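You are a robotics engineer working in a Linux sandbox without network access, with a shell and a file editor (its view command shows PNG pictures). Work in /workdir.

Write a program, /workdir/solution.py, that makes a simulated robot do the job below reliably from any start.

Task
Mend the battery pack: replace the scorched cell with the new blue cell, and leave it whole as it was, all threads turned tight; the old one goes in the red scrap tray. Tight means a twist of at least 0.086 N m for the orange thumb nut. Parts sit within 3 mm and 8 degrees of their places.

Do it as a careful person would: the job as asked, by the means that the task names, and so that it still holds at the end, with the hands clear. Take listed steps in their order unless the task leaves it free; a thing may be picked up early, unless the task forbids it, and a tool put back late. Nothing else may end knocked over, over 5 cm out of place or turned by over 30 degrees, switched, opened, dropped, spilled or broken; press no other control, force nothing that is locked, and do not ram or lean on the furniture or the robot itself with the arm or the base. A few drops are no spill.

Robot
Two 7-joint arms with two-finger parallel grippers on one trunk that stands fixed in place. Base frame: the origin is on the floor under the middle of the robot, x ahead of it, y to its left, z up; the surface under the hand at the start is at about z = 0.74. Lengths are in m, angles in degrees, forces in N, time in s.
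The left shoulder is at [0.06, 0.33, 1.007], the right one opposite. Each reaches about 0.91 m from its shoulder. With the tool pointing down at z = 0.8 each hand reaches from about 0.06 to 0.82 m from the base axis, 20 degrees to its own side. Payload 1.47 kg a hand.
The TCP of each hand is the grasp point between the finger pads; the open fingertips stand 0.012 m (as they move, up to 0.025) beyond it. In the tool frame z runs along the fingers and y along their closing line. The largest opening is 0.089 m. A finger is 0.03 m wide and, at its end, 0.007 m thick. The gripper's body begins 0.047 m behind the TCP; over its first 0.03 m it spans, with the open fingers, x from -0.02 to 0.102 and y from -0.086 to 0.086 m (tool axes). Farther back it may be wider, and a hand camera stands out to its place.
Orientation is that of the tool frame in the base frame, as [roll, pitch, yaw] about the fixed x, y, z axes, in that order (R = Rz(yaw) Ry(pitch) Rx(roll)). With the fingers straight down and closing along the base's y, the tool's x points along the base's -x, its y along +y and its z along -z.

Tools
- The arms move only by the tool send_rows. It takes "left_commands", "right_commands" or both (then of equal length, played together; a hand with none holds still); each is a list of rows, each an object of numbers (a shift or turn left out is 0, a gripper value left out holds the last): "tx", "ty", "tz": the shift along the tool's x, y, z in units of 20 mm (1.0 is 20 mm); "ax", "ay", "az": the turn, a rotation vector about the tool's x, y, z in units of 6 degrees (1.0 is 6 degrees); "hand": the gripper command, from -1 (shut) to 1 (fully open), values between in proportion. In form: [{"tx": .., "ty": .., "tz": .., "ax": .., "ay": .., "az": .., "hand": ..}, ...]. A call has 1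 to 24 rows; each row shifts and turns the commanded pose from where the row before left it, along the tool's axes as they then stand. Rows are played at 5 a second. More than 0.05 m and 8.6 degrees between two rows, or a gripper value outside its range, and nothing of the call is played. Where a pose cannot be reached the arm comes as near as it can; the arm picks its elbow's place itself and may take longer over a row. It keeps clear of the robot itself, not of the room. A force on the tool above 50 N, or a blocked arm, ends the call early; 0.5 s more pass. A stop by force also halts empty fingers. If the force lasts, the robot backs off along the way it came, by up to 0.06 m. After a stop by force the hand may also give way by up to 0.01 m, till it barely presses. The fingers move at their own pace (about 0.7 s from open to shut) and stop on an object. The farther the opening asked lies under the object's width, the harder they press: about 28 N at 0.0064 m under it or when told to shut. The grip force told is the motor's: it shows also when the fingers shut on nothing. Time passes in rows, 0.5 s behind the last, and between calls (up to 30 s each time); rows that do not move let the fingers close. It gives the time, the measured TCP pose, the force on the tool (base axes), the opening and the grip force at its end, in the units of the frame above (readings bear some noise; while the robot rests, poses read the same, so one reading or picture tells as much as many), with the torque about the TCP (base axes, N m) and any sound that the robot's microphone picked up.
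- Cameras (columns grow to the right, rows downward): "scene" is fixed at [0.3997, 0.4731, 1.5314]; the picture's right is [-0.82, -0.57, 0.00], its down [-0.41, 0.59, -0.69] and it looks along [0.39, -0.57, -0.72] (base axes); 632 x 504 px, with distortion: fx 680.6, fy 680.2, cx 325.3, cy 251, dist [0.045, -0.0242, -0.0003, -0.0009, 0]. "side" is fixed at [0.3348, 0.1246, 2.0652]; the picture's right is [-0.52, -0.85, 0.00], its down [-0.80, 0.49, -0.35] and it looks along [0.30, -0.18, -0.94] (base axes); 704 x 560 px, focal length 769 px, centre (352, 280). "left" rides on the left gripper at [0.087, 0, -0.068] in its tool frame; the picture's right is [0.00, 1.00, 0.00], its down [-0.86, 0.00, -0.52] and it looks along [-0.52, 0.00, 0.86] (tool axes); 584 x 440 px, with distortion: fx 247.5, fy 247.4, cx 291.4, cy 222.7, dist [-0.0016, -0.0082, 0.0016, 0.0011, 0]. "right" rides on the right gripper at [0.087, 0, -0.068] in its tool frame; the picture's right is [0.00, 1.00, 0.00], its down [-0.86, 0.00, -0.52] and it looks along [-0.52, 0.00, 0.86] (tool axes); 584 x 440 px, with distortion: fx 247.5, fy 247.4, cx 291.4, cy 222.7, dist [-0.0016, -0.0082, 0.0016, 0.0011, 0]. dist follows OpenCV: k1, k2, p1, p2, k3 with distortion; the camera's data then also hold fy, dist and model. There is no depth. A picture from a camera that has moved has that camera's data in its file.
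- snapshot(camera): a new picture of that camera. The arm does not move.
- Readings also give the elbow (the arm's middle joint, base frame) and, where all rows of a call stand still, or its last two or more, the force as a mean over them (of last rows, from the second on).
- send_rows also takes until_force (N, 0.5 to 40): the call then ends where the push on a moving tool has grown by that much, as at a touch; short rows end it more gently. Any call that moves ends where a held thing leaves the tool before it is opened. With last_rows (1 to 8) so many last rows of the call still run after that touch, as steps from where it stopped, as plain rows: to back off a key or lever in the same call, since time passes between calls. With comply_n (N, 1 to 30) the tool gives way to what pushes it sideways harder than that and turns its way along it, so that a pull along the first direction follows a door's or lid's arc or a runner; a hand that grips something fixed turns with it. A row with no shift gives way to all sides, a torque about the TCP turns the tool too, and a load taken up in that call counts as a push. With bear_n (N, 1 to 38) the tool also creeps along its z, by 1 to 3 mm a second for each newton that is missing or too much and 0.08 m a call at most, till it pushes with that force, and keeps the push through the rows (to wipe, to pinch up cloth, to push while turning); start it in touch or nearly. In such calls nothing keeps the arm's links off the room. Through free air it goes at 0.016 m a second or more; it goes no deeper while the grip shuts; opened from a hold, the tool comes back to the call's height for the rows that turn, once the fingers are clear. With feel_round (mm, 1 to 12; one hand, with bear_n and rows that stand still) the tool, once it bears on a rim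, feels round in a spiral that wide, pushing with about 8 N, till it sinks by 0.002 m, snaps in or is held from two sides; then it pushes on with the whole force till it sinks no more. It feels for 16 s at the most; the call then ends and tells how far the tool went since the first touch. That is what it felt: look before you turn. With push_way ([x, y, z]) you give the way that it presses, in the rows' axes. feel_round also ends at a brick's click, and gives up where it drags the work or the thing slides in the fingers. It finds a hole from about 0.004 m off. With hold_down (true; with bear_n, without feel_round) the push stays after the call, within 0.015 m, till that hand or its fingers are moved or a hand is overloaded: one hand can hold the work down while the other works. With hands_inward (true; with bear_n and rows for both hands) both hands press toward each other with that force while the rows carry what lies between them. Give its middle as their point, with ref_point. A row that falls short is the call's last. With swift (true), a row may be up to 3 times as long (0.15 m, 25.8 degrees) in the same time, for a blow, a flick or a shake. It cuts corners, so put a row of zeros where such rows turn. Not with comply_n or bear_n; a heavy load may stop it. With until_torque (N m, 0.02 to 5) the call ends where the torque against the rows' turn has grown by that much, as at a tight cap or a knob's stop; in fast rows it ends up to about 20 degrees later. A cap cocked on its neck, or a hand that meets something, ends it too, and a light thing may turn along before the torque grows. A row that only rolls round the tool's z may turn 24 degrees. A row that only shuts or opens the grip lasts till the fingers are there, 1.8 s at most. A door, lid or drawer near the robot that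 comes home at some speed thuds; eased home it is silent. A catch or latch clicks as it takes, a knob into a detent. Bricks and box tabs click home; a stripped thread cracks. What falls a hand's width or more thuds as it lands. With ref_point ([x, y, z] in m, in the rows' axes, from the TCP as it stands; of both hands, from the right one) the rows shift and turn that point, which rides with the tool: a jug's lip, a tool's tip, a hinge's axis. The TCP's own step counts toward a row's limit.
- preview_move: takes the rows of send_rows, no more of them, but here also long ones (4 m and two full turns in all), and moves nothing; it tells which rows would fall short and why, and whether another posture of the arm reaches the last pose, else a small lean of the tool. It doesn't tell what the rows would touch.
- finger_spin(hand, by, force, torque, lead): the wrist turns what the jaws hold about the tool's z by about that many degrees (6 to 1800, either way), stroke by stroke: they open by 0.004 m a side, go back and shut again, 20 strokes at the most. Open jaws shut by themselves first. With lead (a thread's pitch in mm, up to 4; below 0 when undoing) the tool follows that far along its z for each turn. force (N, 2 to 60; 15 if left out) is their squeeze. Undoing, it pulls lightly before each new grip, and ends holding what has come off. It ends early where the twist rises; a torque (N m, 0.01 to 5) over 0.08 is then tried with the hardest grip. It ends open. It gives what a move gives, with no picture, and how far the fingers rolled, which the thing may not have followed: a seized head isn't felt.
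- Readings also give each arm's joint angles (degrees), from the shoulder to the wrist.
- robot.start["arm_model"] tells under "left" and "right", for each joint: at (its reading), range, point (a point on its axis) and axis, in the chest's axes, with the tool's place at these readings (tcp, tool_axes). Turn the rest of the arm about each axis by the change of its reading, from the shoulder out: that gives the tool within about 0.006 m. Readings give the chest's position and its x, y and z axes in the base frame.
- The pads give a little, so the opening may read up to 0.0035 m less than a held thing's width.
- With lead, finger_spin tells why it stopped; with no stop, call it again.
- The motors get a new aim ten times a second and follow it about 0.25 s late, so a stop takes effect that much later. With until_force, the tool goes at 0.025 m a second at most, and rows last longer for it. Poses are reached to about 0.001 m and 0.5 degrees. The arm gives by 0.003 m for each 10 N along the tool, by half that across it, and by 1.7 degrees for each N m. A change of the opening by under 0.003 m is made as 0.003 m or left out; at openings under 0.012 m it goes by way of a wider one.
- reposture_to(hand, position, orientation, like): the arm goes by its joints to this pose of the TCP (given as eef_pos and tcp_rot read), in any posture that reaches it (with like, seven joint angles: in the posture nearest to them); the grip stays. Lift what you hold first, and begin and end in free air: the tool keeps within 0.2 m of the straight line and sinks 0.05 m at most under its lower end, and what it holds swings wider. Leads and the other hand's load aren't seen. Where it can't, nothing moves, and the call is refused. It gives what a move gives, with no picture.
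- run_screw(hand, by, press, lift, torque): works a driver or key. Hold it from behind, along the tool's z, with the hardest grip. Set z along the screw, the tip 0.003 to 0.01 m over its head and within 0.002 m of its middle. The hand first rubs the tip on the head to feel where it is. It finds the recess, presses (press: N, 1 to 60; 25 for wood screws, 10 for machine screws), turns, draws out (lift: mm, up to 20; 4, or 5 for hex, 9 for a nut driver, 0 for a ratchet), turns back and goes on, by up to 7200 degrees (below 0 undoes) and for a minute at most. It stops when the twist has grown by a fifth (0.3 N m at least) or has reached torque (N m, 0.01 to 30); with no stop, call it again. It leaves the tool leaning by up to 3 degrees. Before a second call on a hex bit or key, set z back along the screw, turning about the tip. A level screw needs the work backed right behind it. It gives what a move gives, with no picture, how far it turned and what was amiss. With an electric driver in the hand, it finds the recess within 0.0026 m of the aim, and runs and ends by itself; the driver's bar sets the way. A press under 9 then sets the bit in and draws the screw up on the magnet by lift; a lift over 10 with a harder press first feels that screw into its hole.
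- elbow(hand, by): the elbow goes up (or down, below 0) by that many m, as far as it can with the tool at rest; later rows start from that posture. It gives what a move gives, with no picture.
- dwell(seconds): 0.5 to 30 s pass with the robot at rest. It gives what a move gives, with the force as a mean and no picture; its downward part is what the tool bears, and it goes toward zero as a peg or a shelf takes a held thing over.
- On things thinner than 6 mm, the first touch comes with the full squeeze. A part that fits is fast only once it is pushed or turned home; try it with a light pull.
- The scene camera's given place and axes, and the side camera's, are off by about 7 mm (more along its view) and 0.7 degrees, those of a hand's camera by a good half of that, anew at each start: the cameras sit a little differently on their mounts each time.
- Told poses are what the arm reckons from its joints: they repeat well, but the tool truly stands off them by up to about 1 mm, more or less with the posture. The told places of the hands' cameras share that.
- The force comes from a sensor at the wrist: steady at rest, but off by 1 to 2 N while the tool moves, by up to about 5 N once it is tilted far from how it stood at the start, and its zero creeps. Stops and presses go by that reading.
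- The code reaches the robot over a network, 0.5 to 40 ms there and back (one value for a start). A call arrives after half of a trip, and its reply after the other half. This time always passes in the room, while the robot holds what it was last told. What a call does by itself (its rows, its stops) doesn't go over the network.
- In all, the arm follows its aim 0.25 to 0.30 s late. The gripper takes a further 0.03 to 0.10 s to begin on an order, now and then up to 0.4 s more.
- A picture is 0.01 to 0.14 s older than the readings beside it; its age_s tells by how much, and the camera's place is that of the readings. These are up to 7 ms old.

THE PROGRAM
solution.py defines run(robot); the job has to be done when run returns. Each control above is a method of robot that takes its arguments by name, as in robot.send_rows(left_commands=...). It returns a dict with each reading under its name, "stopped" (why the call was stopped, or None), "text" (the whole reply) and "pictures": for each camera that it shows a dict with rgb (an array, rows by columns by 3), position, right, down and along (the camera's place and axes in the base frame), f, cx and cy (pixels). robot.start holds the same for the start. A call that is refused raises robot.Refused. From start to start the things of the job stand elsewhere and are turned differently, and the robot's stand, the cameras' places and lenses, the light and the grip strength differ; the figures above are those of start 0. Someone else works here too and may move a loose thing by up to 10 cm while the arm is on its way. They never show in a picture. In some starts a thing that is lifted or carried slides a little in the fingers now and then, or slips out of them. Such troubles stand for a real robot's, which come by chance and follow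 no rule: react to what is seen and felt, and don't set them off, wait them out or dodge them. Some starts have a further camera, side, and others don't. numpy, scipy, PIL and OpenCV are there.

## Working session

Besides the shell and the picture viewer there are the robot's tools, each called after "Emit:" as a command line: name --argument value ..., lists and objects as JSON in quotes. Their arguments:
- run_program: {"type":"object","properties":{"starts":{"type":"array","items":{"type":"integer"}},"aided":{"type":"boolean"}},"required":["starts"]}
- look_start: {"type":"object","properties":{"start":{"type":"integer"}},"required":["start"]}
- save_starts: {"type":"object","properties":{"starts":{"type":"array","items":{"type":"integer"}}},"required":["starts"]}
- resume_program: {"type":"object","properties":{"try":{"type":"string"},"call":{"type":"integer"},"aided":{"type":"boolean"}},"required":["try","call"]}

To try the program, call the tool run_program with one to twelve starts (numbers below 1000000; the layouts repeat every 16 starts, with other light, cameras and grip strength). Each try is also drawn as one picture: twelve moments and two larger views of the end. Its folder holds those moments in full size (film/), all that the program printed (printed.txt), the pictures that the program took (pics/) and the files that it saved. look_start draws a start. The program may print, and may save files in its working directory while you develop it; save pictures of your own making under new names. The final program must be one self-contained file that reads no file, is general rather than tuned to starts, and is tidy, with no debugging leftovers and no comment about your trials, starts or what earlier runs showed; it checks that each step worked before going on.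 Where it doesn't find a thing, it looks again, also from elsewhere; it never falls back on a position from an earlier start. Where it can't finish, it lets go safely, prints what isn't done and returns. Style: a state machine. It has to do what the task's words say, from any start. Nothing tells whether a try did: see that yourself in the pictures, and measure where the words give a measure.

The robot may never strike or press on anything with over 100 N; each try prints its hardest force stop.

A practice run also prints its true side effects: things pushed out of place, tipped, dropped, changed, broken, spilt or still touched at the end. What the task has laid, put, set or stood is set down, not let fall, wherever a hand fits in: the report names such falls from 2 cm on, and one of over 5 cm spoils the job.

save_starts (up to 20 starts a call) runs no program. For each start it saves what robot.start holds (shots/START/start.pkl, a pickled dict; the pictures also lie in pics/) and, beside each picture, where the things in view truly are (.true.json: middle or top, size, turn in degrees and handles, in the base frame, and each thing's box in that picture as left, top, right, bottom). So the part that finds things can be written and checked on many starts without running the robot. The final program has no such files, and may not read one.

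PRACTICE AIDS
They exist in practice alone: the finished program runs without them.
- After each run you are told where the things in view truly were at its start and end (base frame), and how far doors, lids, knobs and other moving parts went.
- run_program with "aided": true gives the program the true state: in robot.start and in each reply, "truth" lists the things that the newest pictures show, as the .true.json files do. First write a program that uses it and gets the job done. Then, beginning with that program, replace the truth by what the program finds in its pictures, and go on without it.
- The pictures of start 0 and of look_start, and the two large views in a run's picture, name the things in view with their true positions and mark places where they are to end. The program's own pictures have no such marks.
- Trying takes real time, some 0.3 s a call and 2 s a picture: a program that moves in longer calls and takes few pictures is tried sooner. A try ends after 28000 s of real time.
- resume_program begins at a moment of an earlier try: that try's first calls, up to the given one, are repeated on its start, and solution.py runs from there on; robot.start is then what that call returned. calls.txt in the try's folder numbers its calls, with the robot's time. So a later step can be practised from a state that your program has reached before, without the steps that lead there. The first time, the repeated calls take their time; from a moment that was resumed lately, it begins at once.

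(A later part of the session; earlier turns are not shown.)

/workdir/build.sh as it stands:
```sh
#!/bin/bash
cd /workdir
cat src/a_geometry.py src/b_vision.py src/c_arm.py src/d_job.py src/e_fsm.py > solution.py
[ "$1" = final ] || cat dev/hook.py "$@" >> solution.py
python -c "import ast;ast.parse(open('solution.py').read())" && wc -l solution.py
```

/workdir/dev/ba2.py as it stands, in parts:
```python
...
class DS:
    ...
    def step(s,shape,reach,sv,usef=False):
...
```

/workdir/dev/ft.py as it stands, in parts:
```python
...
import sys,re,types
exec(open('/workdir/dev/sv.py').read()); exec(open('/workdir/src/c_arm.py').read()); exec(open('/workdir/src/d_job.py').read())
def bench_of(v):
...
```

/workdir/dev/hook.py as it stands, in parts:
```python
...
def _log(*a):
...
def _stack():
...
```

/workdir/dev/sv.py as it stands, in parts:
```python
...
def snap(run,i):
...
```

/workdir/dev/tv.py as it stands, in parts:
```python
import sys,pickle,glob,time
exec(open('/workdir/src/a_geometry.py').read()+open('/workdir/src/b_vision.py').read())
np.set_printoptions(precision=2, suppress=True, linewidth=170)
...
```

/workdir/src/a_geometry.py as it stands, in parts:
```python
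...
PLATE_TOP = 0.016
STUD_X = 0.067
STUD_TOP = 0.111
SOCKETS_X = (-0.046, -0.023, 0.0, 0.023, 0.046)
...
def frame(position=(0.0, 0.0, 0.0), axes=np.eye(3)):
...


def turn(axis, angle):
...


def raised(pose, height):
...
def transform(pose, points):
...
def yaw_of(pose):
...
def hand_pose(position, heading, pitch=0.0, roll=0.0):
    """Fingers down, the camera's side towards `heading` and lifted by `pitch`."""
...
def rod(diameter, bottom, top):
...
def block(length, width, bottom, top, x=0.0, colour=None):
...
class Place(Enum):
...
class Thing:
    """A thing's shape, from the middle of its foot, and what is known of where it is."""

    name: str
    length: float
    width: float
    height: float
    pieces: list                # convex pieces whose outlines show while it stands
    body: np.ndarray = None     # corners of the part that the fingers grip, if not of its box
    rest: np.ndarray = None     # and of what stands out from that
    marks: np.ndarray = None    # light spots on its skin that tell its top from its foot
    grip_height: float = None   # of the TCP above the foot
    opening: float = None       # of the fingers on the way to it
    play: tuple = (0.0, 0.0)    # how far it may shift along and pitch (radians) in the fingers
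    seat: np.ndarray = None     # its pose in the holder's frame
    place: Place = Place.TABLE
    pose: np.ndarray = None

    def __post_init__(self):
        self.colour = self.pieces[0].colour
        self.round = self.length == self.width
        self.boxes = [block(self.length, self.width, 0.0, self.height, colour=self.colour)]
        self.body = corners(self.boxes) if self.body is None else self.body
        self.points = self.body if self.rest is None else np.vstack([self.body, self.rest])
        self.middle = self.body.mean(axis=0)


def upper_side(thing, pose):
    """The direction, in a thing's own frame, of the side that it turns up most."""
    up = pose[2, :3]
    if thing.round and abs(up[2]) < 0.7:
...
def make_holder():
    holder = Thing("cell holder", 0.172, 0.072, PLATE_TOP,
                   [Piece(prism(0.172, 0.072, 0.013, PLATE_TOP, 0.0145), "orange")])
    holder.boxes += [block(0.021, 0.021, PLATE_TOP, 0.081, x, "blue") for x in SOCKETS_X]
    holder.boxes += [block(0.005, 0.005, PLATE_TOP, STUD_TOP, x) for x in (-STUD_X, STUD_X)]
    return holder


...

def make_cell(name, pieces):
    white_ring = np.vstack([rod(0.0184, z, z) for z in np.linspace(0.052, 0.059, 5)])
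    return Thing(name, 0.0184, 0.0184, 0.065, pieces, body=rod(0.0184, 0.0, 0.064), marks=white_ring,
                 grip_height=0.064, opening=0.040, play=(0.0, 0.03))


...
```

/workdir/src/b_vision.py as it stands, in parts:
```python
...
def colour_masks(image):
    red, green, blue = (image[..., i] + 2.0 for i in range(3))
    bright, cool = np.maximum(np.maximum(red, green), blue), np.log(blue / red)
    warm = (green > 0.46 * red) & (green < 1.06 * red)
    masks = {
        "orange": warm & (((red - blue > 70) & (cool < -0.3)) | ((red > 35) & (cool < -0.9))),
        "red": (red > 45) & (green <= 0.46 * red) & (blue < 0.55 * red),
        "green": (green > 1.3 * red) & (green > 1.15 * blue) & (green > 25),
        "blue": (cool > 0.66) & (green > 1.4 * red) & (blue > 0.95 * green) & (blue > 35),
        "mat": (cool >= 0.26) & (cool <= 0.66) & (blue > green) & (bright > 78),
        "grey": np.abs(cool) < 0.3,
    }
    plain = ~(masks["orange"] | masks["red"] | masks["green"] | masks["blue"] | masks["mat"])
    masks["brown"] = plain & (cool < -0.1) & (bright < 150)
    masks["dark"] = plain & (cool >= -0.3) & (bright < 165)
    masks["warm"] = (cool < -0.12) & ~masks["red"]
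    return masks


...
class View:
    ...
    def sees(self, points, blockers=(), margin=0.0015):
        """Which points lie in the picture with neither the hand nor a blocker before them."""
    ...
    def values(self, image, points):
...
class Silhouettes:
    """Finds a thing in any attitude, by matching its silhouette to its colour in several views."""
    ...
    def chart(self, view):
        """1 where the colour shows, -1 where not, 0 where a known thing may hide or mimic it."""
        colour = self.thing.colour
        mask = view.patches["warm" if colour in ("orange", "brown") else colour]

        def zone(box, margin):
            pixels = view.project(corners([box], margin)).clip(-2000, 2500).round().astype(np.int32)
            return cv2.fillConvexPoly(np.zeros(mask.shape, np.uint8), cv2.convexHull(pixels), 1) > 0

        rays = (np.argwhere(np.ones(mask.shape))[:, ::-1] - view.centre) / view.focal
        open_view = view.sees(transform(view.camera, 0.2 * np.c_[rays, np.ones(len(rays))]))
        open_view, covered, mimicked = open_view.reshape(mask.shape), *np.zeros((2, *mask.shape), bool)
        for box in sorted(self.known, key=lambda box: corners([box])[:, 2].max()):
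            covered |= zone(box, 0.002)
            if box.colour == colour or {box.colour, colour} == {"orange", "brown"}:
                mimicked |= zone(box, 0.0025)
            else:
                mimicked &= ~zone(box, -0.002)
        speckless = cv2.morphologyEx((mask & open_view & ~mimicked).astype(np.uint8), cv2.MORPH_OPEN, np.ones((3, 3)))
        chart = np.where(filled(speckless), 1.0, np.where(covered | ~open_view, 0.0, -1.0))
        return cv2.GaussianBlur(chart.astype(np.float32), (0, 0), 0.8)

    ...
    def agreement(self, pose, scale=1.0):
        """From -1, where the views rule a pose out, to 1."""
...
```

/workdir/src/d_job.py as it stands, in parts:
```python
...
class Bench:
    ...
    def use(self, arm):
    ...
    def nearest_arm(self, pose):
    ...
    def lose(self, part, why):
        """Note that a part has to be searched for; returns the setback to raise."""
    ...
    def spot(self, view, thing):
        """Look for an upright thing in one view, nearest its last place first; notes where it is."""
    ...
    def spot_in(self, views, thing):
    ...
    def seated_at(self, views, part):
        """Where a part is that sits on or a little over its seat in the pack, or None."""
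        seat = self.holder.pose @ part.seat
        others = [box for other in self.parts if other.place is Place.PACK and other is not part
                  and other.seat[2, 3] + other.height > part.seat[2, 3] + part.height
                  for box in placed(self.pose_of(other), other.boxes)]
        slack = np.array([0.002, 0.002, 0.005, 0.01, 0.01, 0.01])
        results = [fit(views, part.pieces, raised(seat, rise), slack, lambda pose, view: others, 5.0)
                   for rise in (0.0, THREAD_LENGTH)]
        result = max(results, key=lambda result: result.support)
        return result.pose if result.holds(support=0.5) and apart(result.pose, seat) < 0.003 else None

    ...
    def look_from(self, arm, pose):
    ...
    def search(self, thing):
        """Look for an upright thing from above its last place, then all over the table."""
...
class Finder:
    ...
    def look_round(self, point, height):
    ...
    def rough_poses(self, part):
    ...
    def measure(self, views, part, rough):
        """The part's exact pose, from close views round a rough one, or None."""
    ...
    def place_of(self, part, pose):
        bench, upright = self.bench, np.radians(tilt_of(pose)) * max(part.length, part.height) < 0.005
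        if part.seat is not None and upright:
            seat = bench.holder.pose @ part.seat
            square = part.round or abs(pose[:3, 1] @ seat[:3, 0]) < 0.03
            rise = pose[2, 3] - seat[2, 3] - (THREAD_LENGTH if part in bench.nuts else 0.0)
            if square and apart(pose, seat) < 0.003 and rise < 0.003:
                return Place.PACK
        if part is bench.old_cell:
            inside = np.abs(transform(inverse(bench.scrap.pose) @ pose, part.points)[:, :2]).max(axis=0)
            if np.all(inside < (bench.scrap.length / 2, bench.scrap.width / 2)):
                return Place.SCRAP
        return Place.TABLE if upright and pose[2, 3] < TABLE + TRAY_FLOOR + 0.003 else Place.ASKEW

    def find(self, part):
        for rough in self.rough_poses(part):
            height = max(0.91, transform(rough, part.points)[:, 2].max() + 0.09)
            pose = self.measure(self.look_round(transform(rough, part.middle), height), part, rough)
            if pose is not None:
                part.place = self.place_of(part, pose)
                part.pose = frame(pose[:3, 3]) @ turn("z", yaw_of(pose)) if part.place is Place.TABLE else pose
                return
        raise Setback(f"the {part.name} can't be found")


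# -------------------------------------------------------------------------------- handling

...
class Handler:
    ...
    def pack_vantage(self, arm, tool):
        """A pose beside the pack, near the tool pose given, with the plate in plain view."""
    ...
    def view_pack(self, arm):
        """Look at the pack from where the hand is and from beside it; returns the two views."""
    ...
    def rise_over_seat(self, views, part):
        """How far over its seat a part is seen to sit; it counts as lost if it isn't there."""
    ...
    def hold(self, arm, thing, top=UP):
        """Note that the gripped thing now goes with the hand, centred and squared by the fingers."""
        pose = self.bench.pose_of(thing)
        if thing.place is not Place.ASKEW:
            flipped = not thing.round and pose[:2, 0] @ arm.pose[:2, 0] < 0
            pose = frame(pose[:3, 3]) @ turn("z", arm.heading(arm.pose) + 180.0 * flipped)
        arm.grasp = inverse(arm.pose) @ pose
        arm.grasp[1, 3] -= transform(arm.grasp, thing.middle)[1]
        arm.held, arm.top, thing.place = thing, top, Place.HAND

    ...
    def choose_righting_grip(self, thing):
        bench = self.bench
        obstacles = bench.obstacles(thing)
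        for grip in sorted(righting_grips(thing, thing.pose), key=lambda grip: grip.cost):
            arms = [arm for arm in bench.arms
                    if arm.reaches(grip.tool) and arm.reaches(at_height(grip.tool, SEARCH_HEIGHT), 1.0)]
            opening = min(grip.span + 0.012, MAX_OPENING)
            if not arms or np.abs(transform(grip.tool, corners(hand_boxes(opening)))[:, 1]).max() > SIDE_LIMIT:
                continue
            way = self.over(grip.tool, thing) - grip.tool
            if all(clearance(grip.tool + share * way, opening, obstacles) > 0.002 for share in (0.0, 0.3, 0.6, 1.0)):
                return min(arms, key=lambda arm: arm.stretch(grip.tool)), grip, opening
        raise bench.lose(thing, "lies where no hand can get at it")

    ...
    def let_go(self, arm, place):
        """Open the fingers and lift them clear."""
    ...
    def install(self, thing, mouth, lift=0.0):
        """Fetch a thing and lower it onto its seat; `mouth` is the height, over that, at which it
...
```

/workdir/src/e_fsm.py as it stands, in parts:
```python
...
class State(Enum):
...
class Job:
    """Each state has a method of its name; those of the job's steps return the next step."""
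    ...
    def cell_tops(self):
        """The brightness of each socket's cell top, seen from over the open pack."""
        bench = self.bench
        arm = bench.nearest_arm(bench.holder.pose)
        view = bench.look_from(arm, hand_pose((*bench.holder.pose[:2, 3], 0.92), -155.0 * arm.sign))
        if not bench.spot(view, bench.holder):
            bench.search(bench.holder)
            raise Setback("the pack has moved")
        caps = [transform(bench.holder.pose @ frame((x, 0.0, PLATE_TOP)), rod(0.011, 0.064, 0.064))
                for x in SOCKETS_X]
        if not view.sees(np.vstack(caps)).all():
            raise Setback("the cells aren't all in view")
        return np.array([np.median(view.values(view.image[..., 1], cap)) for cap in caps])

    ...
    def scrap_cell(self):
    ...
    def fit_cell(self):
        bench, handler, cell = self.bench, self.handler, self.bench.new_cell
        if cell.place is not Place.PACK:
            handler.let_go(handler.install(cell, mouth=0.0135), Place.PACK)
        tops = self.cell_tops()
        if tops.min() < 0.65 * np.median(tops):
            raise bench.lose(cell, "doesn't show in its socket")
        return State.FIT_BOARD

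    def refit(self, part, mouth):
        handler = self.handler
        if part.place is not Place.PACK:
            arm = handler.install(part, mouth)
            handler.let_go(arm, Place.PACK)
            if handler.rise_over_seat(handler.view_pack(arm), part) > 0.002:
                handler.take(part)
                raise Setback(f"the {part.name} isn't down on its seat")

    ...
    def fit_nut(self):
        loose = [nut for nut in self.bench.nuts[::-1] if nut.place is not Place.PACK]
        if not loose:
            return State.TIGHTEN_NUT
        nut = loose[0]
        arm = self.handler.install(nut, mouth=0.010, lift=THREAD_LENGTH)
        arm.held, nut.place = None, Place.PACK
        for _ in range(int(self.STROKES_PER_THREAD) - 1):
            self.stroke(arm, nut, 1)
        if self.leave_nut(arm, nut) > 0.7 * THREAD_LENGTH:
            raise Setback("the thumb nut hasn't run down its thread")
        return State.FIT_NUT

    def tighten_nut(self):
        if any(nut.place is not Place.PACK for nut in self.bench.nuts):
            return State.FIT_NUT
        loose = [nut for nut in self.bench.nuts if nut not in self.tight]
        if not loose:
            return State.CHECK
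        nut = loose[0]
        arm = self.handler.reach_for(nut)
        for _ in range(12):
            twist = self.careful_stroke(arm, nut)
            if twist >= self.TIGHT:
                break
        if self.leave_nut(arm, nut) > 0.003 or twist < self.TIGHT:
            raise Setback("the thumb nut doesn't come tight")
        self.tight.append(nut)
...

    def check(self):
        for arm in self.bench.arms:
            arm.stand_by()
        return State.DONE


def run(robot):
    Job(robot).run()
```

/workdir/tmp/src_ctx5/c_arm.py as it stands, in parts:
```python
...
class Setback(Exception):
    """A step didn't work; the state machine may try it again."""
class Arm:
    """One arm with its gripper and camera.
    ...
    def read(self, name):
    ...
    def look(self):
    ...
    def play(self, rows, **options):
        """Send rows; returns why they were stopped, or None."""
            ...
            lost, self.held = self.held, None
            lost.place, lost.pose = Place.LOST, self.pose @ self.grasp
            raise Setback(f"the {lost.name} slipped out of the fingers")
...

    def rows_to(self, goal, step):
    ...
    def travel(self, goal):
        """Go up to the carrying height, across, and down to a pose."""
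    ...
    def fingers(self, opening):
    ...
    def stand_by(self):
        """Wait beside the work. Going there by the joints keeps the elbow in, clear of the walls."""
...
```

View /workdir/tmp/m.png

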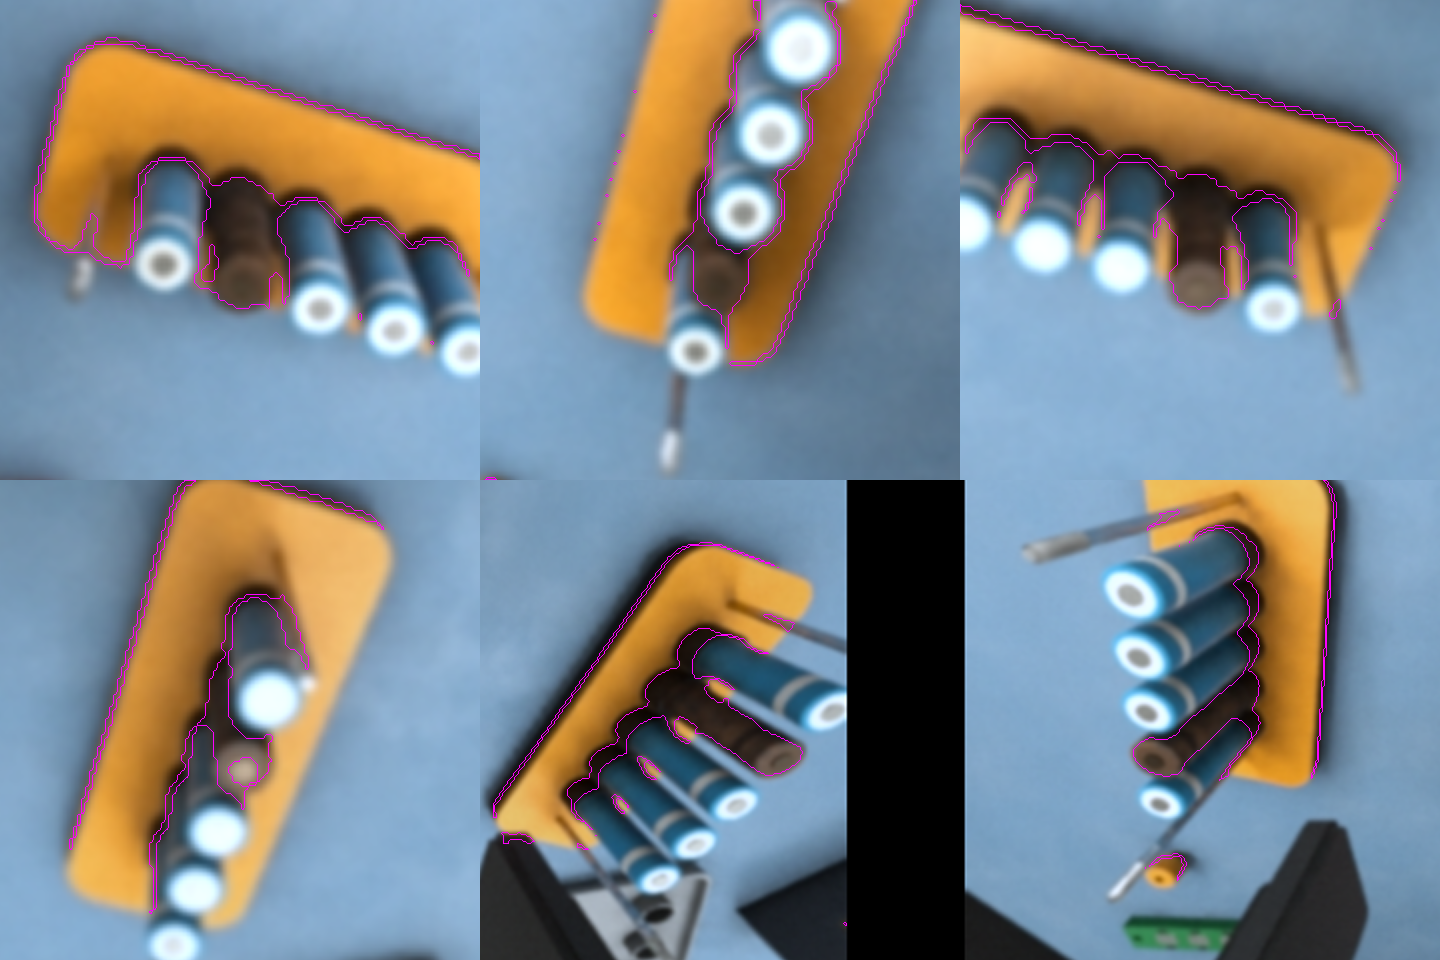

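```bash
cd /workdir; python - <<'E'
p='src/b_vision.py'; s=open(p).read()
s=s.replace('''view.patches["warm" if colour in ("orange", "brown") else colour]''','''view.patches["warm" if colour == "orange" else colour]''')
s=s.replace('''if box.colour == colour or {box.colour, colour} == {"orange", "brown"}:''','''if box.colour == colour or (box.colour, colour) == ("brown", "orange"):''')
open(p,'w').write(s)
p='src/a_geometry.py'; s=open(p).read()
s=s.replace('''    return holder
''','''    holder.boxes += [block(0.116, 0.024, PLATE_TOP, SOCKET_TOP, colour="brown")]
    return holder
''')
s=s.replace("STUD_X = 0.067\n","SOCKET_TOP = 0.0295\nSTUD_X = 0.067\n")
open(p,'w').write(s)
p='src/d_job.py'; s=open(p).read()
s=s.replace('''        seat = self.holder.pose @ part.seat
        others = [box for other''','''        seat = self.holder.pose @ part.seat
        if part in (self.old_cell, self.new_cell):      # its neighbours leave little but its cap in view
            cap = transform(seat, CELL_CAP)
            shares = [view.values(view.patches[part.pieces[-1].colour], cap).mean()
                      for view in views if view.sees(cap).all()]
            return seat if shares and np.mean(shares) > 0.7 else None
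        others = [box for other''')
old=s[s.index("    def find(self, part):"):s.index("        raise Setback(f\"the {part.name} can't be found\")")]
new='''    def find(self, part):
        for rough in self.rough_poses(part):
            height = max(0.91, transform(rough, part.points)[:, 2].max() + 0.09)
            views = self.look_round(transform(rough, part.middle), height)
            pose = self.bench.seated_at(views, part) if part.round and part.seat is not None else None
            if pose is None:
                pose = self.measure(views, part, rough)
            if pose is not None:
                part.place = self.place_of(part, pose)
                part.pose = frame(pose[:3, 3]) @ turn("z", yaw_of(pose)) if part.place is Place.TABLE else pose
                return
'''
s=s.replace(old,new)
open(p,'w').write(s)
p='src/a_geometry.py'; s=open(p).read()
s=s.replace('''def make_cell(name, pieces):''','''CELL_CAP = np.vstack([rod(diameter, 0.064, 0.064) for diameter in (0.007, 0.011)])


def make_cell(name, pieces):''')
open(p,'w').write(s)
p='src/e_fsm.py'; s=open(p).read()
s=s.replace('''        caps = [transform(bench.holder.pose @ frame((x, 0.0, PLATE_TOP)), rod(0.011, 0.064, 0.064))
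                for x in SOCKETS_X]''','''        caps = [transform(bench.holder.pose @ frame((x, 0.0, PLATE_TOP)), CELL_CAP) for x in SOCKETS_X]''')
s=s.replace("mouth=0.0135","mouth=SOCKET_TOP - PLATE_TOP")
open(p,'w').write(s)
E
cat > tmp/a.py <<'E'
import sys; sys.argv=['x']
exec(open('/workdir/dev/ft.py').read().split("if __name__=='__main__':\n    n=")[0])
# cap test on all snaps taken with the pack open
for run in ('026_start17','026_start22','026_start23','026_start21','028_start22'):
    L=[(int(m.group(1)),m.group(2)) for m in re.finditer(r'SNAP (\d+) (\S+)',open(f'runs/{run}/log.txt').read())]
    out=[]
    for i,t in L:
        if not t.startswith(('scrap_cell','fit_cell','fit_board')) and not (run[2]=='8' and i>63): continue
        v=snap(run,i); b=bench_of(v)
        if b.old_cell.seat is None or b.board.place is Place.PACK: continue
        seat=b.holder.pose@b.old_cell.seat; cap=transform(seat,CELL_CAP)
        if not v.sees(cap).all() or np.linalg.norm(v.tool[:2,3]-seat[:2,3])>0.12: continue
        out.append('%s/%s:%d,%d'%(b.old_cell.place.name[0],b.new_cell.place.name[0],100*v.values(v.patches['brown'],cap).mean(),100*v.values(v.patches['grey'],cap).mean()))
    print(run,' '.join(out))
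E
python tmp/a.py
```

```text
026_start17 T/P:100,0 T/P:100,0 T/H:0,8 H/S:0,0 H/S:0,32 P/S:0,100 P/S:0,58 P/S:0,45 P/S:0,32
026_start22 T/P:100,0 T/P:100,0 T/H:0,0 H/S:0,0 H/S:0,3 P/S:0,99 P/S:0,100 P/S:0,89 P/S:0,68
026_start23 T/P:100,0 T/P:100,0 T/H:0,3 H/S:0,0 H/S:0,10 P/S:0,99 P/S:0,54 P/S:0,44 P/S:0,29
026_start21 T/P:100,0 T/P:100,0 T/H:0,0 H/S:0,0 H/S:7,32 P/S:0,100 P/S:0,100 P/S:0,100 P/S:0,77
028_start22 P/T:100,0 P/T:100,0 H/T:0,0 L/T:100,0 L/T:100,0 L/T:99,40 L/T:60,84
```

```bash
cd /workdir; cat > tmp/a.py <<'E'
import sys; sys.argv=['x']
exec(open('/workdir/dev/ft.py').read().split("if __name__=='__main__':\n    n=")[0])
for run in ('026_start17','026_start22','026_start23','026_start21','025_start14','025_start15','025_start19'):
    L=[(int(m.group(1)),m.group(2)) for m in re.finditer(r'SNAP (\d+) (\S+)',open(f'runs/{run}/log.txt').read())]
    out=[]
    for i,t in L:
        if not t.startswith(('scrap_cell','fit_cell','fit_board')): continue
        v=snap(run,i); b=bench_of(v)
        if b.old_cell.seat is None or b.board.place is Place.PACK: continue
        seat=b.holder.pose@b.old_cell.seat; cap=transform(seat,rod(0.012,0.064,0.064))
        if not v.sees(cap).all() or np.linalg.norm(v.tool[:2,3]-seat[:2,3])>0.12: continue
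        W=v.image.min(axis=2); T=[np.median(v.values(W,transform(b.holder.pose@frame((x,0,PLATE_TOP)),rod(0.012,0.064,0.064)))) for x in SOCKETS_X]
        out.append('%s%s:%d/%d'%(b.old_cell.place.name[0],b.new_cell.place.name[0],np.median(v.values(W,cap)),np.median(T)))
    print(run,' '.join(out))
E
python tmp/a.py
```

```text
026_start17 TP:62/222 TP:50/224 TH:68/206 HS:94/233 HS:45/53 PS:202/225 PS:50/58 PS:44/62 PS:51/54
026_start22 TP:44/215 TP:45/234 TH:67/233 HS:44/219 HS:48/30 PS:228/223 PS:136/85 PS:58/63 PS:47/53
026_start23 TP:57/228 TP:50/238 TH:64/236 HS:68/233 HS:53/29 PS:235/246 PS:56/66 PS:39/63 PS:45/49
026_start21 TP:62/246 TP:46/253 TH:67/254 HS:69/252 HS:38/38 PS:181/210 PS:74/79 PS:180/171 PS:64/74
025_start14 TP:62/256 TP:50/248 TH:71/252 HS:90/267 HS:51/40 PS:225/255 PS:98/98 PS:53/68 PS:51/56
025_start15 TP:62/229 TP:44/224 TH:60/230 HS:86/219 HS:40/37 PS:201/219 PS:87/87 PS:40/56 PS:47/50
025_start19 TP:54/215 TP:52/216 TH:66/247 HS:52/216 HS:53/224 PS:239/258 PS:75/94 PS:39/57 PS:43/48
```

```bash
cd /workdir; python - <<'E'
p='src/b_vision.py'; s=open(p).read()
s=s.replace('''        "grey": np.abs(cool) < 0.3,
''','''        "grey": np.abs(cool) < 0.3,
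        "white": image.min(axis=2) > 155,
''')
open(p,'w').write(s)
p='src/a_geometry.py'; s=open(p).read()
s=s.replace("CELL_CAP = np.vstack([rod(diameter, 0.064, 0.064) for diameter in (0.007, 0.011)])","CELL_CAP = rod(0.0115, 0.064, 0.064)")
open(p,'w').write(s)
p='src/d_job.py'; s=open(p).read()
s=s.replace('''            cap = transform(seat, CELL_CAP)
            shares = [view.values(view.patches[part.pieces[-1].colour], cap).mean()
                      for view in views if view.sees(cap).all()]
''','''            cap, colour = transform(seat, CELL_CAP), "brown" if part is self.old_cell else "white"
            shares = [view.values(view.patches[colour], cap).mean() for view in views if view.sees(cap).all()]
''')
open(p,'w').write(s)
p='src/e_fsm.py'; s=open(p).read()
s=s.replace("view.values(view.image[..., 1], cap)","view.values(view.image.min(axis=2), cap)").replace("The brightness of each socket's","The whiteness of each socket's")

old=s[s.index("    def check(self):"):s.index("def run(robot)")]
new='''    def check(self):
        """Look the finished work over; whatever is amiss goes back to its step."""
        bench, handler = self.bench, self.handler
        arm = bench.use(bench.nearest_arm(bench.holder.pose))
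        arm.travel(handler.pack_vantage(arm, hand_pose(arm.pose[:3, 3], 90.0 * arm.sign)))
        views = handler.view_pack(arm)
        for part in (bench.cover, *bench.nuts):
            if handler.rise_over_seat(views, part) > 0.003:
                self.tight.clear()
                return State.TIGHTEN_NUT
        if bench.old_cell.place is not Place.SCRAP:
            return State.SCRAP_CELL
        for arm in bench.arms:
            arm.stand_by()
        return State.DONE


'''
open(p,'w').write(s)
E
grep -n "def view_pack" -A16 src/d_job.py | head -3; tail -30 runs/026_start17/log.txt | cut -c1-170 | grep -v "^      f" | tail -14
```

```text
456:    def view_pack(self, arm):
457-        """Look at the pack from where the hand is and from beside it; returns the two views."""
458-        bench = self.bench
#614 t867 r tighten_nut/careful_stroke/twist_after n3 [0.5707, -0.1528, 0.8702] [-180.0, -0.1, 104.8]  F[-0.5, 0.6, 0.6] Mz0.1 w0.0172 g28.0   q=50,23,-34,108,16,53,-96 e
#615 t868 r tighten_nut/careful_stroke/twist_after n3 [0.5709, -0.153, 0.8702] [-179.8, -0.1, 102.0]  F[-3.3, -0.4, 1.0] Mz0.12 w0.0172 g27.7   q=50,23,-35,107,16,54,-94 
#616 t869 r tighten_nut/careful_stroke/twist_after n3 [0.5708, -0.1532, 0.8702] [-179.9, -0.1, 98.8]  F[-0.6, -0.3, 0.2] Mz0.06 w0.0176 g27.4   q=51,23,-35,107,16,54,-91 
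#617 t870 r tighten_nut/careful_stroke/twist_after n3 [0.5708, -0.1532, 0.8702] [-179.9, -0.1, 96.0]  F[-2.7, -0.7, 3.6] Mz0.13 w0.0176 g28.0   q=51,23,-36,107,17,54,-88 
#618 t871 r tighten_nut/careful_stroke/twist_after n3 [0.5711, -0.1531, 0.8702] [-179.6, -0.1, 92.8]  F[-2.6, -1.5, 2.2] Mz0.13 w0.0176 g27.7   q=51,23,-36,107,17,54,-85 
#619 t873 r tighten_nut/leave_nut/fingers n1 [0.5709, -0.1532, 0.8702] [-179.7, -0.1, 92.8]  F[-0.2, 0.5, 0.0] Mz0.0 w0.0336 g0.1   q=51,23,-36,107,17,54,-85 ey=-0.23
#620 t874 r tighten_nut/leave_nut/move n4 [0.5708, -0.1525, 0.8999] [179.9, -0.1, 92.8] err [-0.1  0.7 -0.3] F[-0.5, 0.7, -0.2] Mz0.0 w0.0336 g0.0   q=52,20,-37,106,14,57
#621 SNAP 77 tighten_nut/leave_nut/rise_over_seat/view_pack/look
#622 t876 r tighten_nut/leave_nut/rise_over_seat/view_pack/travel/move n6 [0.4719, -0.1382, 0.92] [179.9, -0.3, 123.8] err [ 0.41 -0.17  0.  ] F[-0.1, 0.3, 0.1] Mz0.0 w0.
#623 SNAP 78 tighten_nut/leave_nut/rise_over_seat/view_pack/look
   fit cell holder 1 sup 1.00 vis 0.54 [533.8 -97.6 740. ] yaw -56.8 TRUE-ERR [-0.19 -0.64  0.5 ] yaw -0.8 tilt 0
   seated thumb nut (array([ 0.52,  0.27, -0.25]), 'TRUE-ERR [ 0.03 -0.37 -0.24] yaw 0.0 tilt 0')
#624 t877 r check/stand_by/rise_to/move n4 [0.4716, -0.1377, 0.9797] [179.9, -0.3, 123.7] err [-0.3  0.5 -0.3] F[-0.4, 0.2, 0.0] Mz0.01 w0.0336 g0.0   q=57,-3,-31,118,-1,
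#625 t879 r check/stand_by n0 [0.3296, -0.3301, 1.0593] [179.9, 0.1, 150.2]  F[-0.3, 0.0, -0.1] Mz0.01 w0.0336 g0.1 {'hand': 'right', 'position': [0.33, -0.33, 1.06], 'or
```

```bash
cd /workdir; python - <<'E'
p='src/e_fsm.py'; s=open(p).read()
old=s[s.index("    def check(self):"):s.index("def run(robot)")]
new='''    def check(self):
        """Look the finished work over; whatever is amiss goes back to its step."""
        bench, handler = self.bench, self.handler
        if bench.old_cell.place is not Place.SCRAP:
            self.scrap_cell()
            return State.CHECK
        bench.search(bench.scrap)
        arm = bench.nearest_arm(bench.scrap.pose)
        if Silhouettes([arm.look()], bench.old_cell, []).agreement(bench.old_cell.pose) < 0.0:
            raise bench.lose(bench.old_cell, "doesn't show in the scrap tray")
        bench.search(bench.holder)
        views = handler.view_pack(bench.nearest_arm(bench.holder.pose))
        if any(handler.rise_over_seat(views, part) > 0.003 for part in (bench.cover, *bench.nuts)):
            self.tight.clear()
            return State.TIGHTEN_NUT
        for arm in bench.arms:
            arm.stand_by()
        return State.DONE


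'''
s=s.replace(old,new)
s=s.replace('''        if cell.place is not Place.PACK:
            handler.let_go(''','''        if not cell.fitted:
            handler.let_go(''')
s=s.replace('''        if part.place is not Place.PACK:
            arm = handler.install(part, mouth)''','''        if not part.fitted:
            arm = handler.install(part, mouth)''')
s=s.replace("for nut in self.bench.nuts[::-1] if nut.place is not Place.PACK]","for nut in self.bench.nuts[::-1] if not nut.fitted]")
s=s.replace("if any(nut.place is not Place.PACK for nut in self.bench.nuts):","if not all(nut.fitted for nut in self.bench.nuts):")
open(p,'w').write(s)

p='src/a_geometry.py'; s=open(p).read()
s=s.replace('''    pose: np.ndarray = None

''','''    pose: np.ndarray = None
    fallen: bool = False        # it came to its place by a fall, and has yet to be set down

''')
s=s.replace('''        self.middle = self.body.mean(axis=0)
''','''        self.middle = self.body.mean(axis=0)

    @property
    def fitted(self):
        return self.place is Place.PACK and not self.fallen
''')
open(p,'w').write(s)

p='src/c_arm.py'; s=open(p).read()
s=s.replace("lost.place, lost.pose = Place.LOST, self.pose @ self.grasp","lost.place, lost.pose, lost.fallen = Place.LOST, self.pose @ self.grasp, True")
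open(p,'w').write(s)

p='src/d_job.py'; s=open(p).read()
s=s.replace("arm.held, arm.top, thing.place = thing, top, Place.HAND","arm.held, arm.top, thing.place, thing.fallen = thing, top, Place.HAND, False")
s=s.replace("        if part is bench.old_cell:\n            inside","        if part is bench.old_cell and not part.fallen:\n            inside")
s=s.replace('''        raise bench.lose(thing, "lies where no hand can get at it")''','''        thing.fallen = False
        raise bench.lose(thing, "lies where no hand can get at it")''')
open(p,'w').write(s)
E
./build.sh; grep -n "def search" -A12 src/d_job.py
```

```text
1918 solution.py
135:    def search(self, thing):
136-        """Look for an upright thing from above its last place, then all over the table."""
137-        arms = [arm for arm in self.arms if arm.held is not None] or self.arms
138-        plan = [(arm, pose) for arm in arms for pose in self.stations(arm)]
139-        if thing.pose is not None:
140-            arm = arms[0] if len(arms) == 1 else self.nearest_arm(thing.pose)
141-            plan[:0] = [(arm, hand_pose((*thing.pose[:2, 3], SEARCH_HEIGHT), heading * arm.sign))
142-                        for heading in (-160.0, -70.0, 100.0)]
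143-        if not self.spot_in((self.look_from(arm, pose) for arm, pose in plan), thing):
144-            raise Setback(f"the {thing.name} can't be found")
145-
146-    def calibrate(self, arm):
147-        """Find how the camera sits on the hand from views all round the closed pack."""
```

```bash
cd /workdir; python - <<'E'
p='src/d_job.py'; s=open(p).read()
s=s.replace('''        """Look for an upright thing from above its last place, then all over the table."""''','''        """Look for an upright thing from above its last place, then all over the table.

        Returns the arm that sees it."""''')
s=s.replace('''        if not self.spot_in((self.look_from(arm, pose) for arm, pose in plan), thing):
            raise Setback(f"the {thing.name} can't be found")
''','''        for arm, pose in plan:
            if self.spot(self.look_from(arm, pose), thing):
                return arm
        raise Setback(f"the {thing.name} can't be found")
''')
open(p,'w').write(s)
p='src/e_fsm.py'; s=open(p).read()
s=s.replace('''        bench.search(bench.scrap)
        arm = bench.nearest_arm(bench.scrap.pose)
        if Silhouettes([arm.look()], bench.old_cell, [])''','''        view = bench.search(bench.scrap).look()
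        if Silhouettes([view], bench.old_cell, [])''')
s=s.replace('''        bench.search(bench.holder)
        views = handler.view_pack(bench.nearest_arm(bench.holder.pose))
''','''        views = handler.view_pack(bench.search(bench.holder))
''')
open(p,'w').write(s)
E
./build.sh
```

```text
1920 solution.py
```

Emit:
run_program --starts '[16,20,24,25,26,27]' --aided true

```text
start 16: the program ran to its end; ended at 947 s after 638 calls; force stops 0; side effects: none; picture: runs/029_start16/film.png
truly, at the start (base frame, m): cell holder middle [0.644, -0.048, 0.795], turned -123.0 degrees; blue cell middle [0.71, 0.163, 0.776], turned 50.0 degrees; pack cover middle [0.644, -0.048, 0.796], turned -123.0 degrees; orange thumb nut middle [0.681, 0.008, 0.846], turned -123.0 degrees; orange thumb nut middle [0.607, -0.104, 0.846], turned -123.0 degrees; red scrap tray top [0.804, -0.228, 0.744], turned -97.0 degrees; pack parts tray middle [0.746, 0.219, 0.748], turned -85.0 degrees
truly, at the end (base frame, m): cell holder middle [0.643, -0.047, 0.795], turned -126.0 degrees; blue cell middle [0.63, -0.066, 0.788], turned -120.0 degrees; pack cover middle [0.644, -0.048, 0.796], turned -126.0 degrees; orange thumb nut middle [0.683, 0.007, 0.846], turned 160.0 degrees; orange thumb nut middle [0.603, -0.101, 0.846], turned 68.0 degrees; scorched cell middle [0.803, -0.227, 0.776], turned 170.0 degrees; red scrap tray top [0.804, -0.228, 0.744], turned -97.0 degrees
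The pack is mended and the scorched cell is in the scrap tray.
calls [638, 90]

start 20: the program ran to its end; ended at 930 s after 641 calls; force stops 0; side effects: none; picture: runs/029_start20/film.png
truly, at the start (base frame, m): cell holder middle [0.631, 0.134, 0.795], turned -102.0 degrees; blue cell middle [0.484, 0.253, 0.772], turned -30.0 degrees; pack cover middle [0.631, 0.134, 0.796], turned -102.0 degrees; orange thumb nut middle [0.646, 0.199, 0.846], turned -102.0 degrees; orange thumb nut middle [0.617, 0.069, 0.846], turned -102.0 degrees; red scrap tray top [0.615, -0.041, 0.744], turned -86.0 degrees; red scrap tray middle [0.615, -0.041, 0.752], turned -86.0 degrees; pack parts tray middle [0.598, 0.362, 0.748], turned -102.0 degrees; orange workshop t-shirt middle [0.609, -0.389, 0.776], its own corners (two of the hem, then the upper outer ends) [[0.613, -0.308, 0.742], [0.632, -0.384, 0.741], [0.511, -0.405, 0.741], [0.682, -0.328, 0.743]], the middle of its top edge [0.557, -0.479, 0.742], 17% lying open
truly, at the end (base frame, m): cell holder middle [0.63, 0.137, 0.795], turned -102.0 degrees; blue cell middle [0.625, 0.114, 0.788], turned 179.0 degrees; pack cover middle [0.629, 0.137, 0.796], turned -102.0 degrees; orange thumb nut middle [0.644, 0.202, 0.846], turned -113.0 degrees; orange thumb nut middle [0.616, 0.071, 0.846], turned -161.0 degrees; scorched cell middle [0.615, -0.041, 0.776], turned -150.0 degrees; red scrap tray top [0.615, -0.041, 0.744], turned -86.0 degrees; orange workshop t-shirt middle [0.609, -0.389, 0.776], its own corners (two of the hem, then the upper outer ends) [[0.613, -0.308, 0.742], [0.632, -0.384, 0.741], [0.511, -0.405, 0.741], [0.682, -0.328, 0.743]], the middle of its top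 edge [0.557, -0.479, 0.742], 17% lying open; pack parts tray middle [0.598, 0.362, 0.748], turned -102.0 degrees
The pack is mended and the scorched cell is in the scrap tray.
calls [641, 90]

start 24: the program ran to its end; ended at 959 s after 642 calls; force stops 0; side effects: none; picture: runs/029_start24/film.png
truly, at the start (base frame, m): cell holder middle [0.577, 0.087, 0.795], turned -99.0 degrees; blue cell middle [0.574, 0.304, 0.776], turned -140.0 degrees; pack cover middle [0.577, 0.087, 0.796], turned -99.0 degrees; orange thumb nut middle [0.587, 0.153, 0.846], turned -99.0 degrees; orange thumb nut middle [0.567, 0.021, 0.846], turned -99.0 degrees; red scrap tray top [0.603, -0.098, 0.744], turned 139.0 degrees; pack parts tray middle [0.606, 0.319, 0.748], turned -93.0 degrees; red scrap tray middle [0.603, -0.098, 0.752], turned 139.0 degrees
truly, at the end (base frame, m): cell holder middle [0.576, 0.088, 0.795], turned -100.0 degrees; blue cell middle [0.572, 0.066, 0.788], turned 70.0 degrees; pack cover middle [0.576, 0.087, 0.796], turned -100.0 degrees; orange thumb nut middle [0.588, 0.154, 0.846], turned -156.0 degrees; orange thumb nut middle [0.565, 0.022, 0.846], turned 168.0 degrees; scorched cell middle [0.602, -0.097, 0.776], turned -30.0 degrees; red scrap tray top [0.603, -0.098, 0.744], turned 139.0 degrees; orange workshop t-shirt middle [0.609, -0.439, 0.776], its own corners (two of the hem, then the upper outer ends) [[0.613, -0.358, 0.742], [0.632, -0.434, 0.741], [0.511, -0.455, 0.741], [0.682, -0.378, 0.743]], the middle of its top edge [0.557, -0.529, 0.742], 17% lying open; pack parts tray middle [0.606, 0.319, 0.748], turned -93.0 degrees
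The pack is mended and the scorched cell is in the scrap tray.
calls [642, 90]

start 25: the program ran to its end; ended at 930 s after 646 calls; force stops 0; side effects: none; picture: runs/029_start25/film.png
truly, at the start (base frame, m): cell holder middle [0.581, -0.067, 0.795], turned -100.0 degrees; blue cell middle [0.622, 0.064, 0.776], turned -71.0 degrees; pack cover middle [0.581, -0.067, 0.796], turned -100.0 degrees; orange thumb nut middle [0.592, -0.001, 0.846], turned -100.0 degrees; orange thumb nut middle [0.569, -0.133, 0.846], turned -100.0 degrees; red scrap tray top [0.694, -0.251, 0.744], turned -85.0 degrees; pack parts tray middle [0.654, 0.16, 0.748], turned -90.0 degrees
truly, at the end (base frame, m): cell holder middle [0.579, -0.069, 0.795], turned -103.0 degrees; blue cell middle [0.579, -0.069, 0.788], turned -103.0 degrees; blue cell middle [0.573, -0.091, 0.788], turned 161.0 degrees; blue cell middle [0.569, -0.113, 0.788], turned -103.0 degrees; pack cover middle [0.579, -0.068, 0.796], turned -102.0 degrees; orange thumb nut middle [0.594, -0.003, 0.846], turned 114.0 degrees; orange thumb nut middle [0.564, -0.134, 0.846], turned 126.0 degrees; scorched cell middle [0.694, -0.25, 0.776], turned -39.0 degrees; red scrap tray top [0.694, -0.251, 0.744], turned -85.0 degrees
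The pack is mended and the scorched cell is in the scrap tray.
calls [646, 90]

start 26: the program ran to its end; ended at 899 s after 633 calls; force stops 0; side effects: none; picture: runs/029_start26/film.png
truly, at the start (base frame, m): cell holder middle [0.514, -0.122, 0.795], turned -94.0 degrees; blue cell middle [0.627, 0.068, 0.776], turned 31.0 degrees; pack cover middle [0.514, -0.122, 0.796], turned -94.0 degrees; orange thumb nut middle [0.518, -0.055, 0.846], turned -94.0 degrees; orange thumb nut middle [0.51, -0.189, 0.846], turned -94.0 degrees; red scrap tray top [0.644, -0.296, 0.744], turned -71.0 degrees; pack parts tray middle [0.604, 0.167, 0.748], turned -90.0 degrees; red scrap tray middle [0.644, -0.296, 0.752], turned -71.0 degrees; orange workshop t-shirt middle [0.609, -0.588, 0.776], its own corners (two of the hem, then the upper outer ends) [[0.614, -0.508, 0.742], [0.632, -0.584, 0.741], [0.511, -0.605, 0.741], [0.682, -0.528, 0.743]], the middle of its top edge [0.557, -0.679, 0.742], 17% lying open
truly, at the end (base frame, m): cell holder middle [0.512, -0.123, 0.795], turned -96.0 degrees; blue cell middle [0.512, -0.123, 0.788], turned -96.0 degrees; blue cell middle [0.51, -0.145, 0.788], turned 48.0 degrees; blue cell middle [0.507, -0.168, 0.788], turned -96.0 degrees; contact board middle [0.513, -0.122, 0.826], turned -96.0 degrees; pack cover middle [0.512, -0.122, 0.796], turned -96.0 degrees; orange thumb nut middle [0.519, -0.056, 0.846], turned 121.0 degrees; orange thumb nut middle [0.505, -0.189, 0.846], turned 122.0 degrees; scorched cell middle [0.643, -0.295, 0.776], turned -30.0 degrees; red scrap tray top [0.644, -0.296, 0.744], turned -71.0 degrees; red scrap tray middle [0.644, -0.296, 0.752],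 turned -71.0 degrees; pack parts tray middle [0.604, 0.167, 0.748], turned -90.0 degrees
The pack is mended and the scorched cell is in the scrap tray.
calls [633, 90]

start 27: the program ran to its end; ended at 964 s after 656 calls; force stops 0; side effects: none; picture: runs/029_start27/film.png
truly, at the start (base frame, m): cell holder middle [0.642, 0.032, 0.795], turned -82.0 degrees; blue cell middle [0.678, 0.343, 0.776], turned -102.0 degrees; pack cover middle [0.642, 0.032, 0.796], turned -82.0 degrees; orange thumb nut middle [0.632, 0.098, 0.846], turned -82.0 degrees; orange thumb nut middle [0.652, -0.034, 0.846], turned -82.0 degrees; red scrap tray top [0.736, -0.142, 0.744], turned -97.0 degrees
truly, at the end (base frame, m): cell holder middle [0.644, 0.032, 0.795], turned -83.0 degrees; blue cell middle [0.646, 0.009, 0.788], turned -89.0 degrees; pack cover middle [0.644, 0.033, 0.796], turned -83.0 degrees; orange thumb nut middle [0.636, 0.099, 0.846], turned -141.0 degrees; orange thumb nut middle [0.651, -0.034, 0.846], turned 158.0 degrees; scorched cell middle [0.715, -0.169, 0.776], turned -30.0 degrees; red scrap tray top [0.736, -0.142, 0.744], turned -97.0 degrees
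The pack is mended and the scorched cell is in the scrap tray.
calls [656, 90]
```

```bash
cd /workdir; cat >> dev/drop.py <<'E'
LIFT_DROP = {}; _LD = Counter(); _feel0 = Arm.feel
def _feel(self, goal, force, step=0.004):
    global _DR
    if _DR is None: _DR = np.random.default_rng(int(abs(self.robot.start['left_eef_pos'][0]) * 1e4) + int(_time.time()) % 1000)
    t = self.held; st = _stack()
    if t is not None and st.endswith('take/lift') and goal[2, 3] - self.pose[2, 3] > 0.025 and _LD[t] < LIFT_DROP.get(t.name, 0):
        _LD[t] += 1; H = goal[2, 3] - self.pose[2, 3]; f = _DR.uniform(0.45, 1.0)
        _feel0(self, raised(self.pose, f * H), force, step)
        free = f * H > 0.034 if t.name == 'contact board' else True
        mid = self.pose @ frame((_DR.uniform(-0.003, 0.003), _DR.uniform(-0.002, 0.002), 0)) @ turn('y', _DR.uniform(-4, 4)) if free else self.pose
        _log('>>>> DROP at lift', t.name, 'h %.0f' % (f * H * 1e3))
        self.play(self.rows_to(mid, step) + [{'tx': 0.0}]); self.fingers(self.span + 0.008); self.fingers(0.0)
    return _feel0(self, goal, force, step)
Arm.feel = _feel
E
cat > tmp/o1.py <<'E'
DROP = {}; LIFT_DROP = {'cover': 3, 'contact board': 2, 'scorched cell': 2}; Job.VISITS_PER_STATE = 8
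E
./build.sh dev/drop.py tmp/o1.py; for r in runs/029*; do grep -E "^   grasp" $r/log.txt | awk -F'change' '{print $1,$2}' | python -c "
import sys,re
for l in sys.stdin:
    v=[float(x) for x in re.findall(r'-?\d+\.?\d*',l.split('now')[0])]
    if max(map(abs,v[:3]))>1.5 or max(map(abs,v[3:6]))>2: print('$r'[5:],re.sub(' +',' ',l.strip())[:150])
"; done
```

```text
1954 solution.py
029_start16 grasp scorched cell [-6.89 -0.09 11.71] [ 0.05 -5.45 0.02] now [-16.74 0.42 77.53] TRUE-ERR [ -1.13 3.5 -12.43] yaw 0.0 tilt 10
029_start16 grasp scorched cell [ 8.58 -0.19 -14.37] [0.15 3.74 0.01] now [-8.16 0.23 63.16] TRUE-ERR [1.67 0.18 3.45] yaw 0.0 tilt 6
029_start16 grasp thumb nut [-0. 0.19 -1.54] [ 0. -0. -0.] now [-0.47 0.22 28.49] TRUE-ERR [-0.11 0.03 -0.49] yaw 0.0 tilt 0
029_start20 grasp cover [-0.06 -0.09 4. ] [ 0.05 0.08 -0.01] now [ 0.59 -0.02 78.47] TRUE-ERR [-0.48 0.13 -0.77] yaw 0.0 tilt 0
029_start20 grasp thumb nut [-0. -0.09 -2.26] [ 0. 0. -0.] now [-0.35 -0.11 28. ] TRUE-ERR [ 0.44 0.08 -0.5 ] yaw 0.0 tilt 0
029_start24 grasp thumb nut [-0.01 0.31 -2.17] [-0.02 -0. -0. ] now [-0.01 0.31 26.83] TRUE-ERR [-1.89 -0.9 1.07] yaw 0.0 tilt 0
029_start24 grasp new cell [ 1.53 -0.14 0.34] [0.11 1.71 0.01] now [ 0.48 -0.16 64.64] TRUE-ERR [-0.42 -0.86 -0.25] yaw 0.0 tilt 1
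029_start25 grasp cover [0.09 0.17 5.56] [-0.19 0.31 -0.05] now [ 0.12 -0.01 79.39] TRUE-ERR [-0.39 0.16 0.61] yaw -0.3 tilt 1
029_start26 grasp thumb nut [0. 0. 2.02] [0.01 0. 0. ] now [ 0. 0. 31.02] TRUE-ERR [ 0.51 -0.35 -1.92] yaw 0.0 tilt 0
029_start26 grasp contact board [-0.18 -0.09 1.69] [ 0.03 0.32 -0.35] now [-0.66 -0.12 28.66] TRUE-ERR [-0.51 0.01 -1.36] yaw 0.9 tilt 0
029_start26 grasp thumb nut [ 0.01 0.03 -1.97] [-0.01 -0. -0. ] now [ 0.14 -0.2 27.84] TRUE-ERR [-0.66 -0.22 0.86] yaw 0.0 tilt 0
029_start27 grasp contact board [0.97 0.02 3.39] [ 0.03 -0.61 0.2 ] now [ 1.03 -0.01 30.17] TRUE-ERR [ 0.08 -0.14 0.23] yaw -0.5 tilt 0
```

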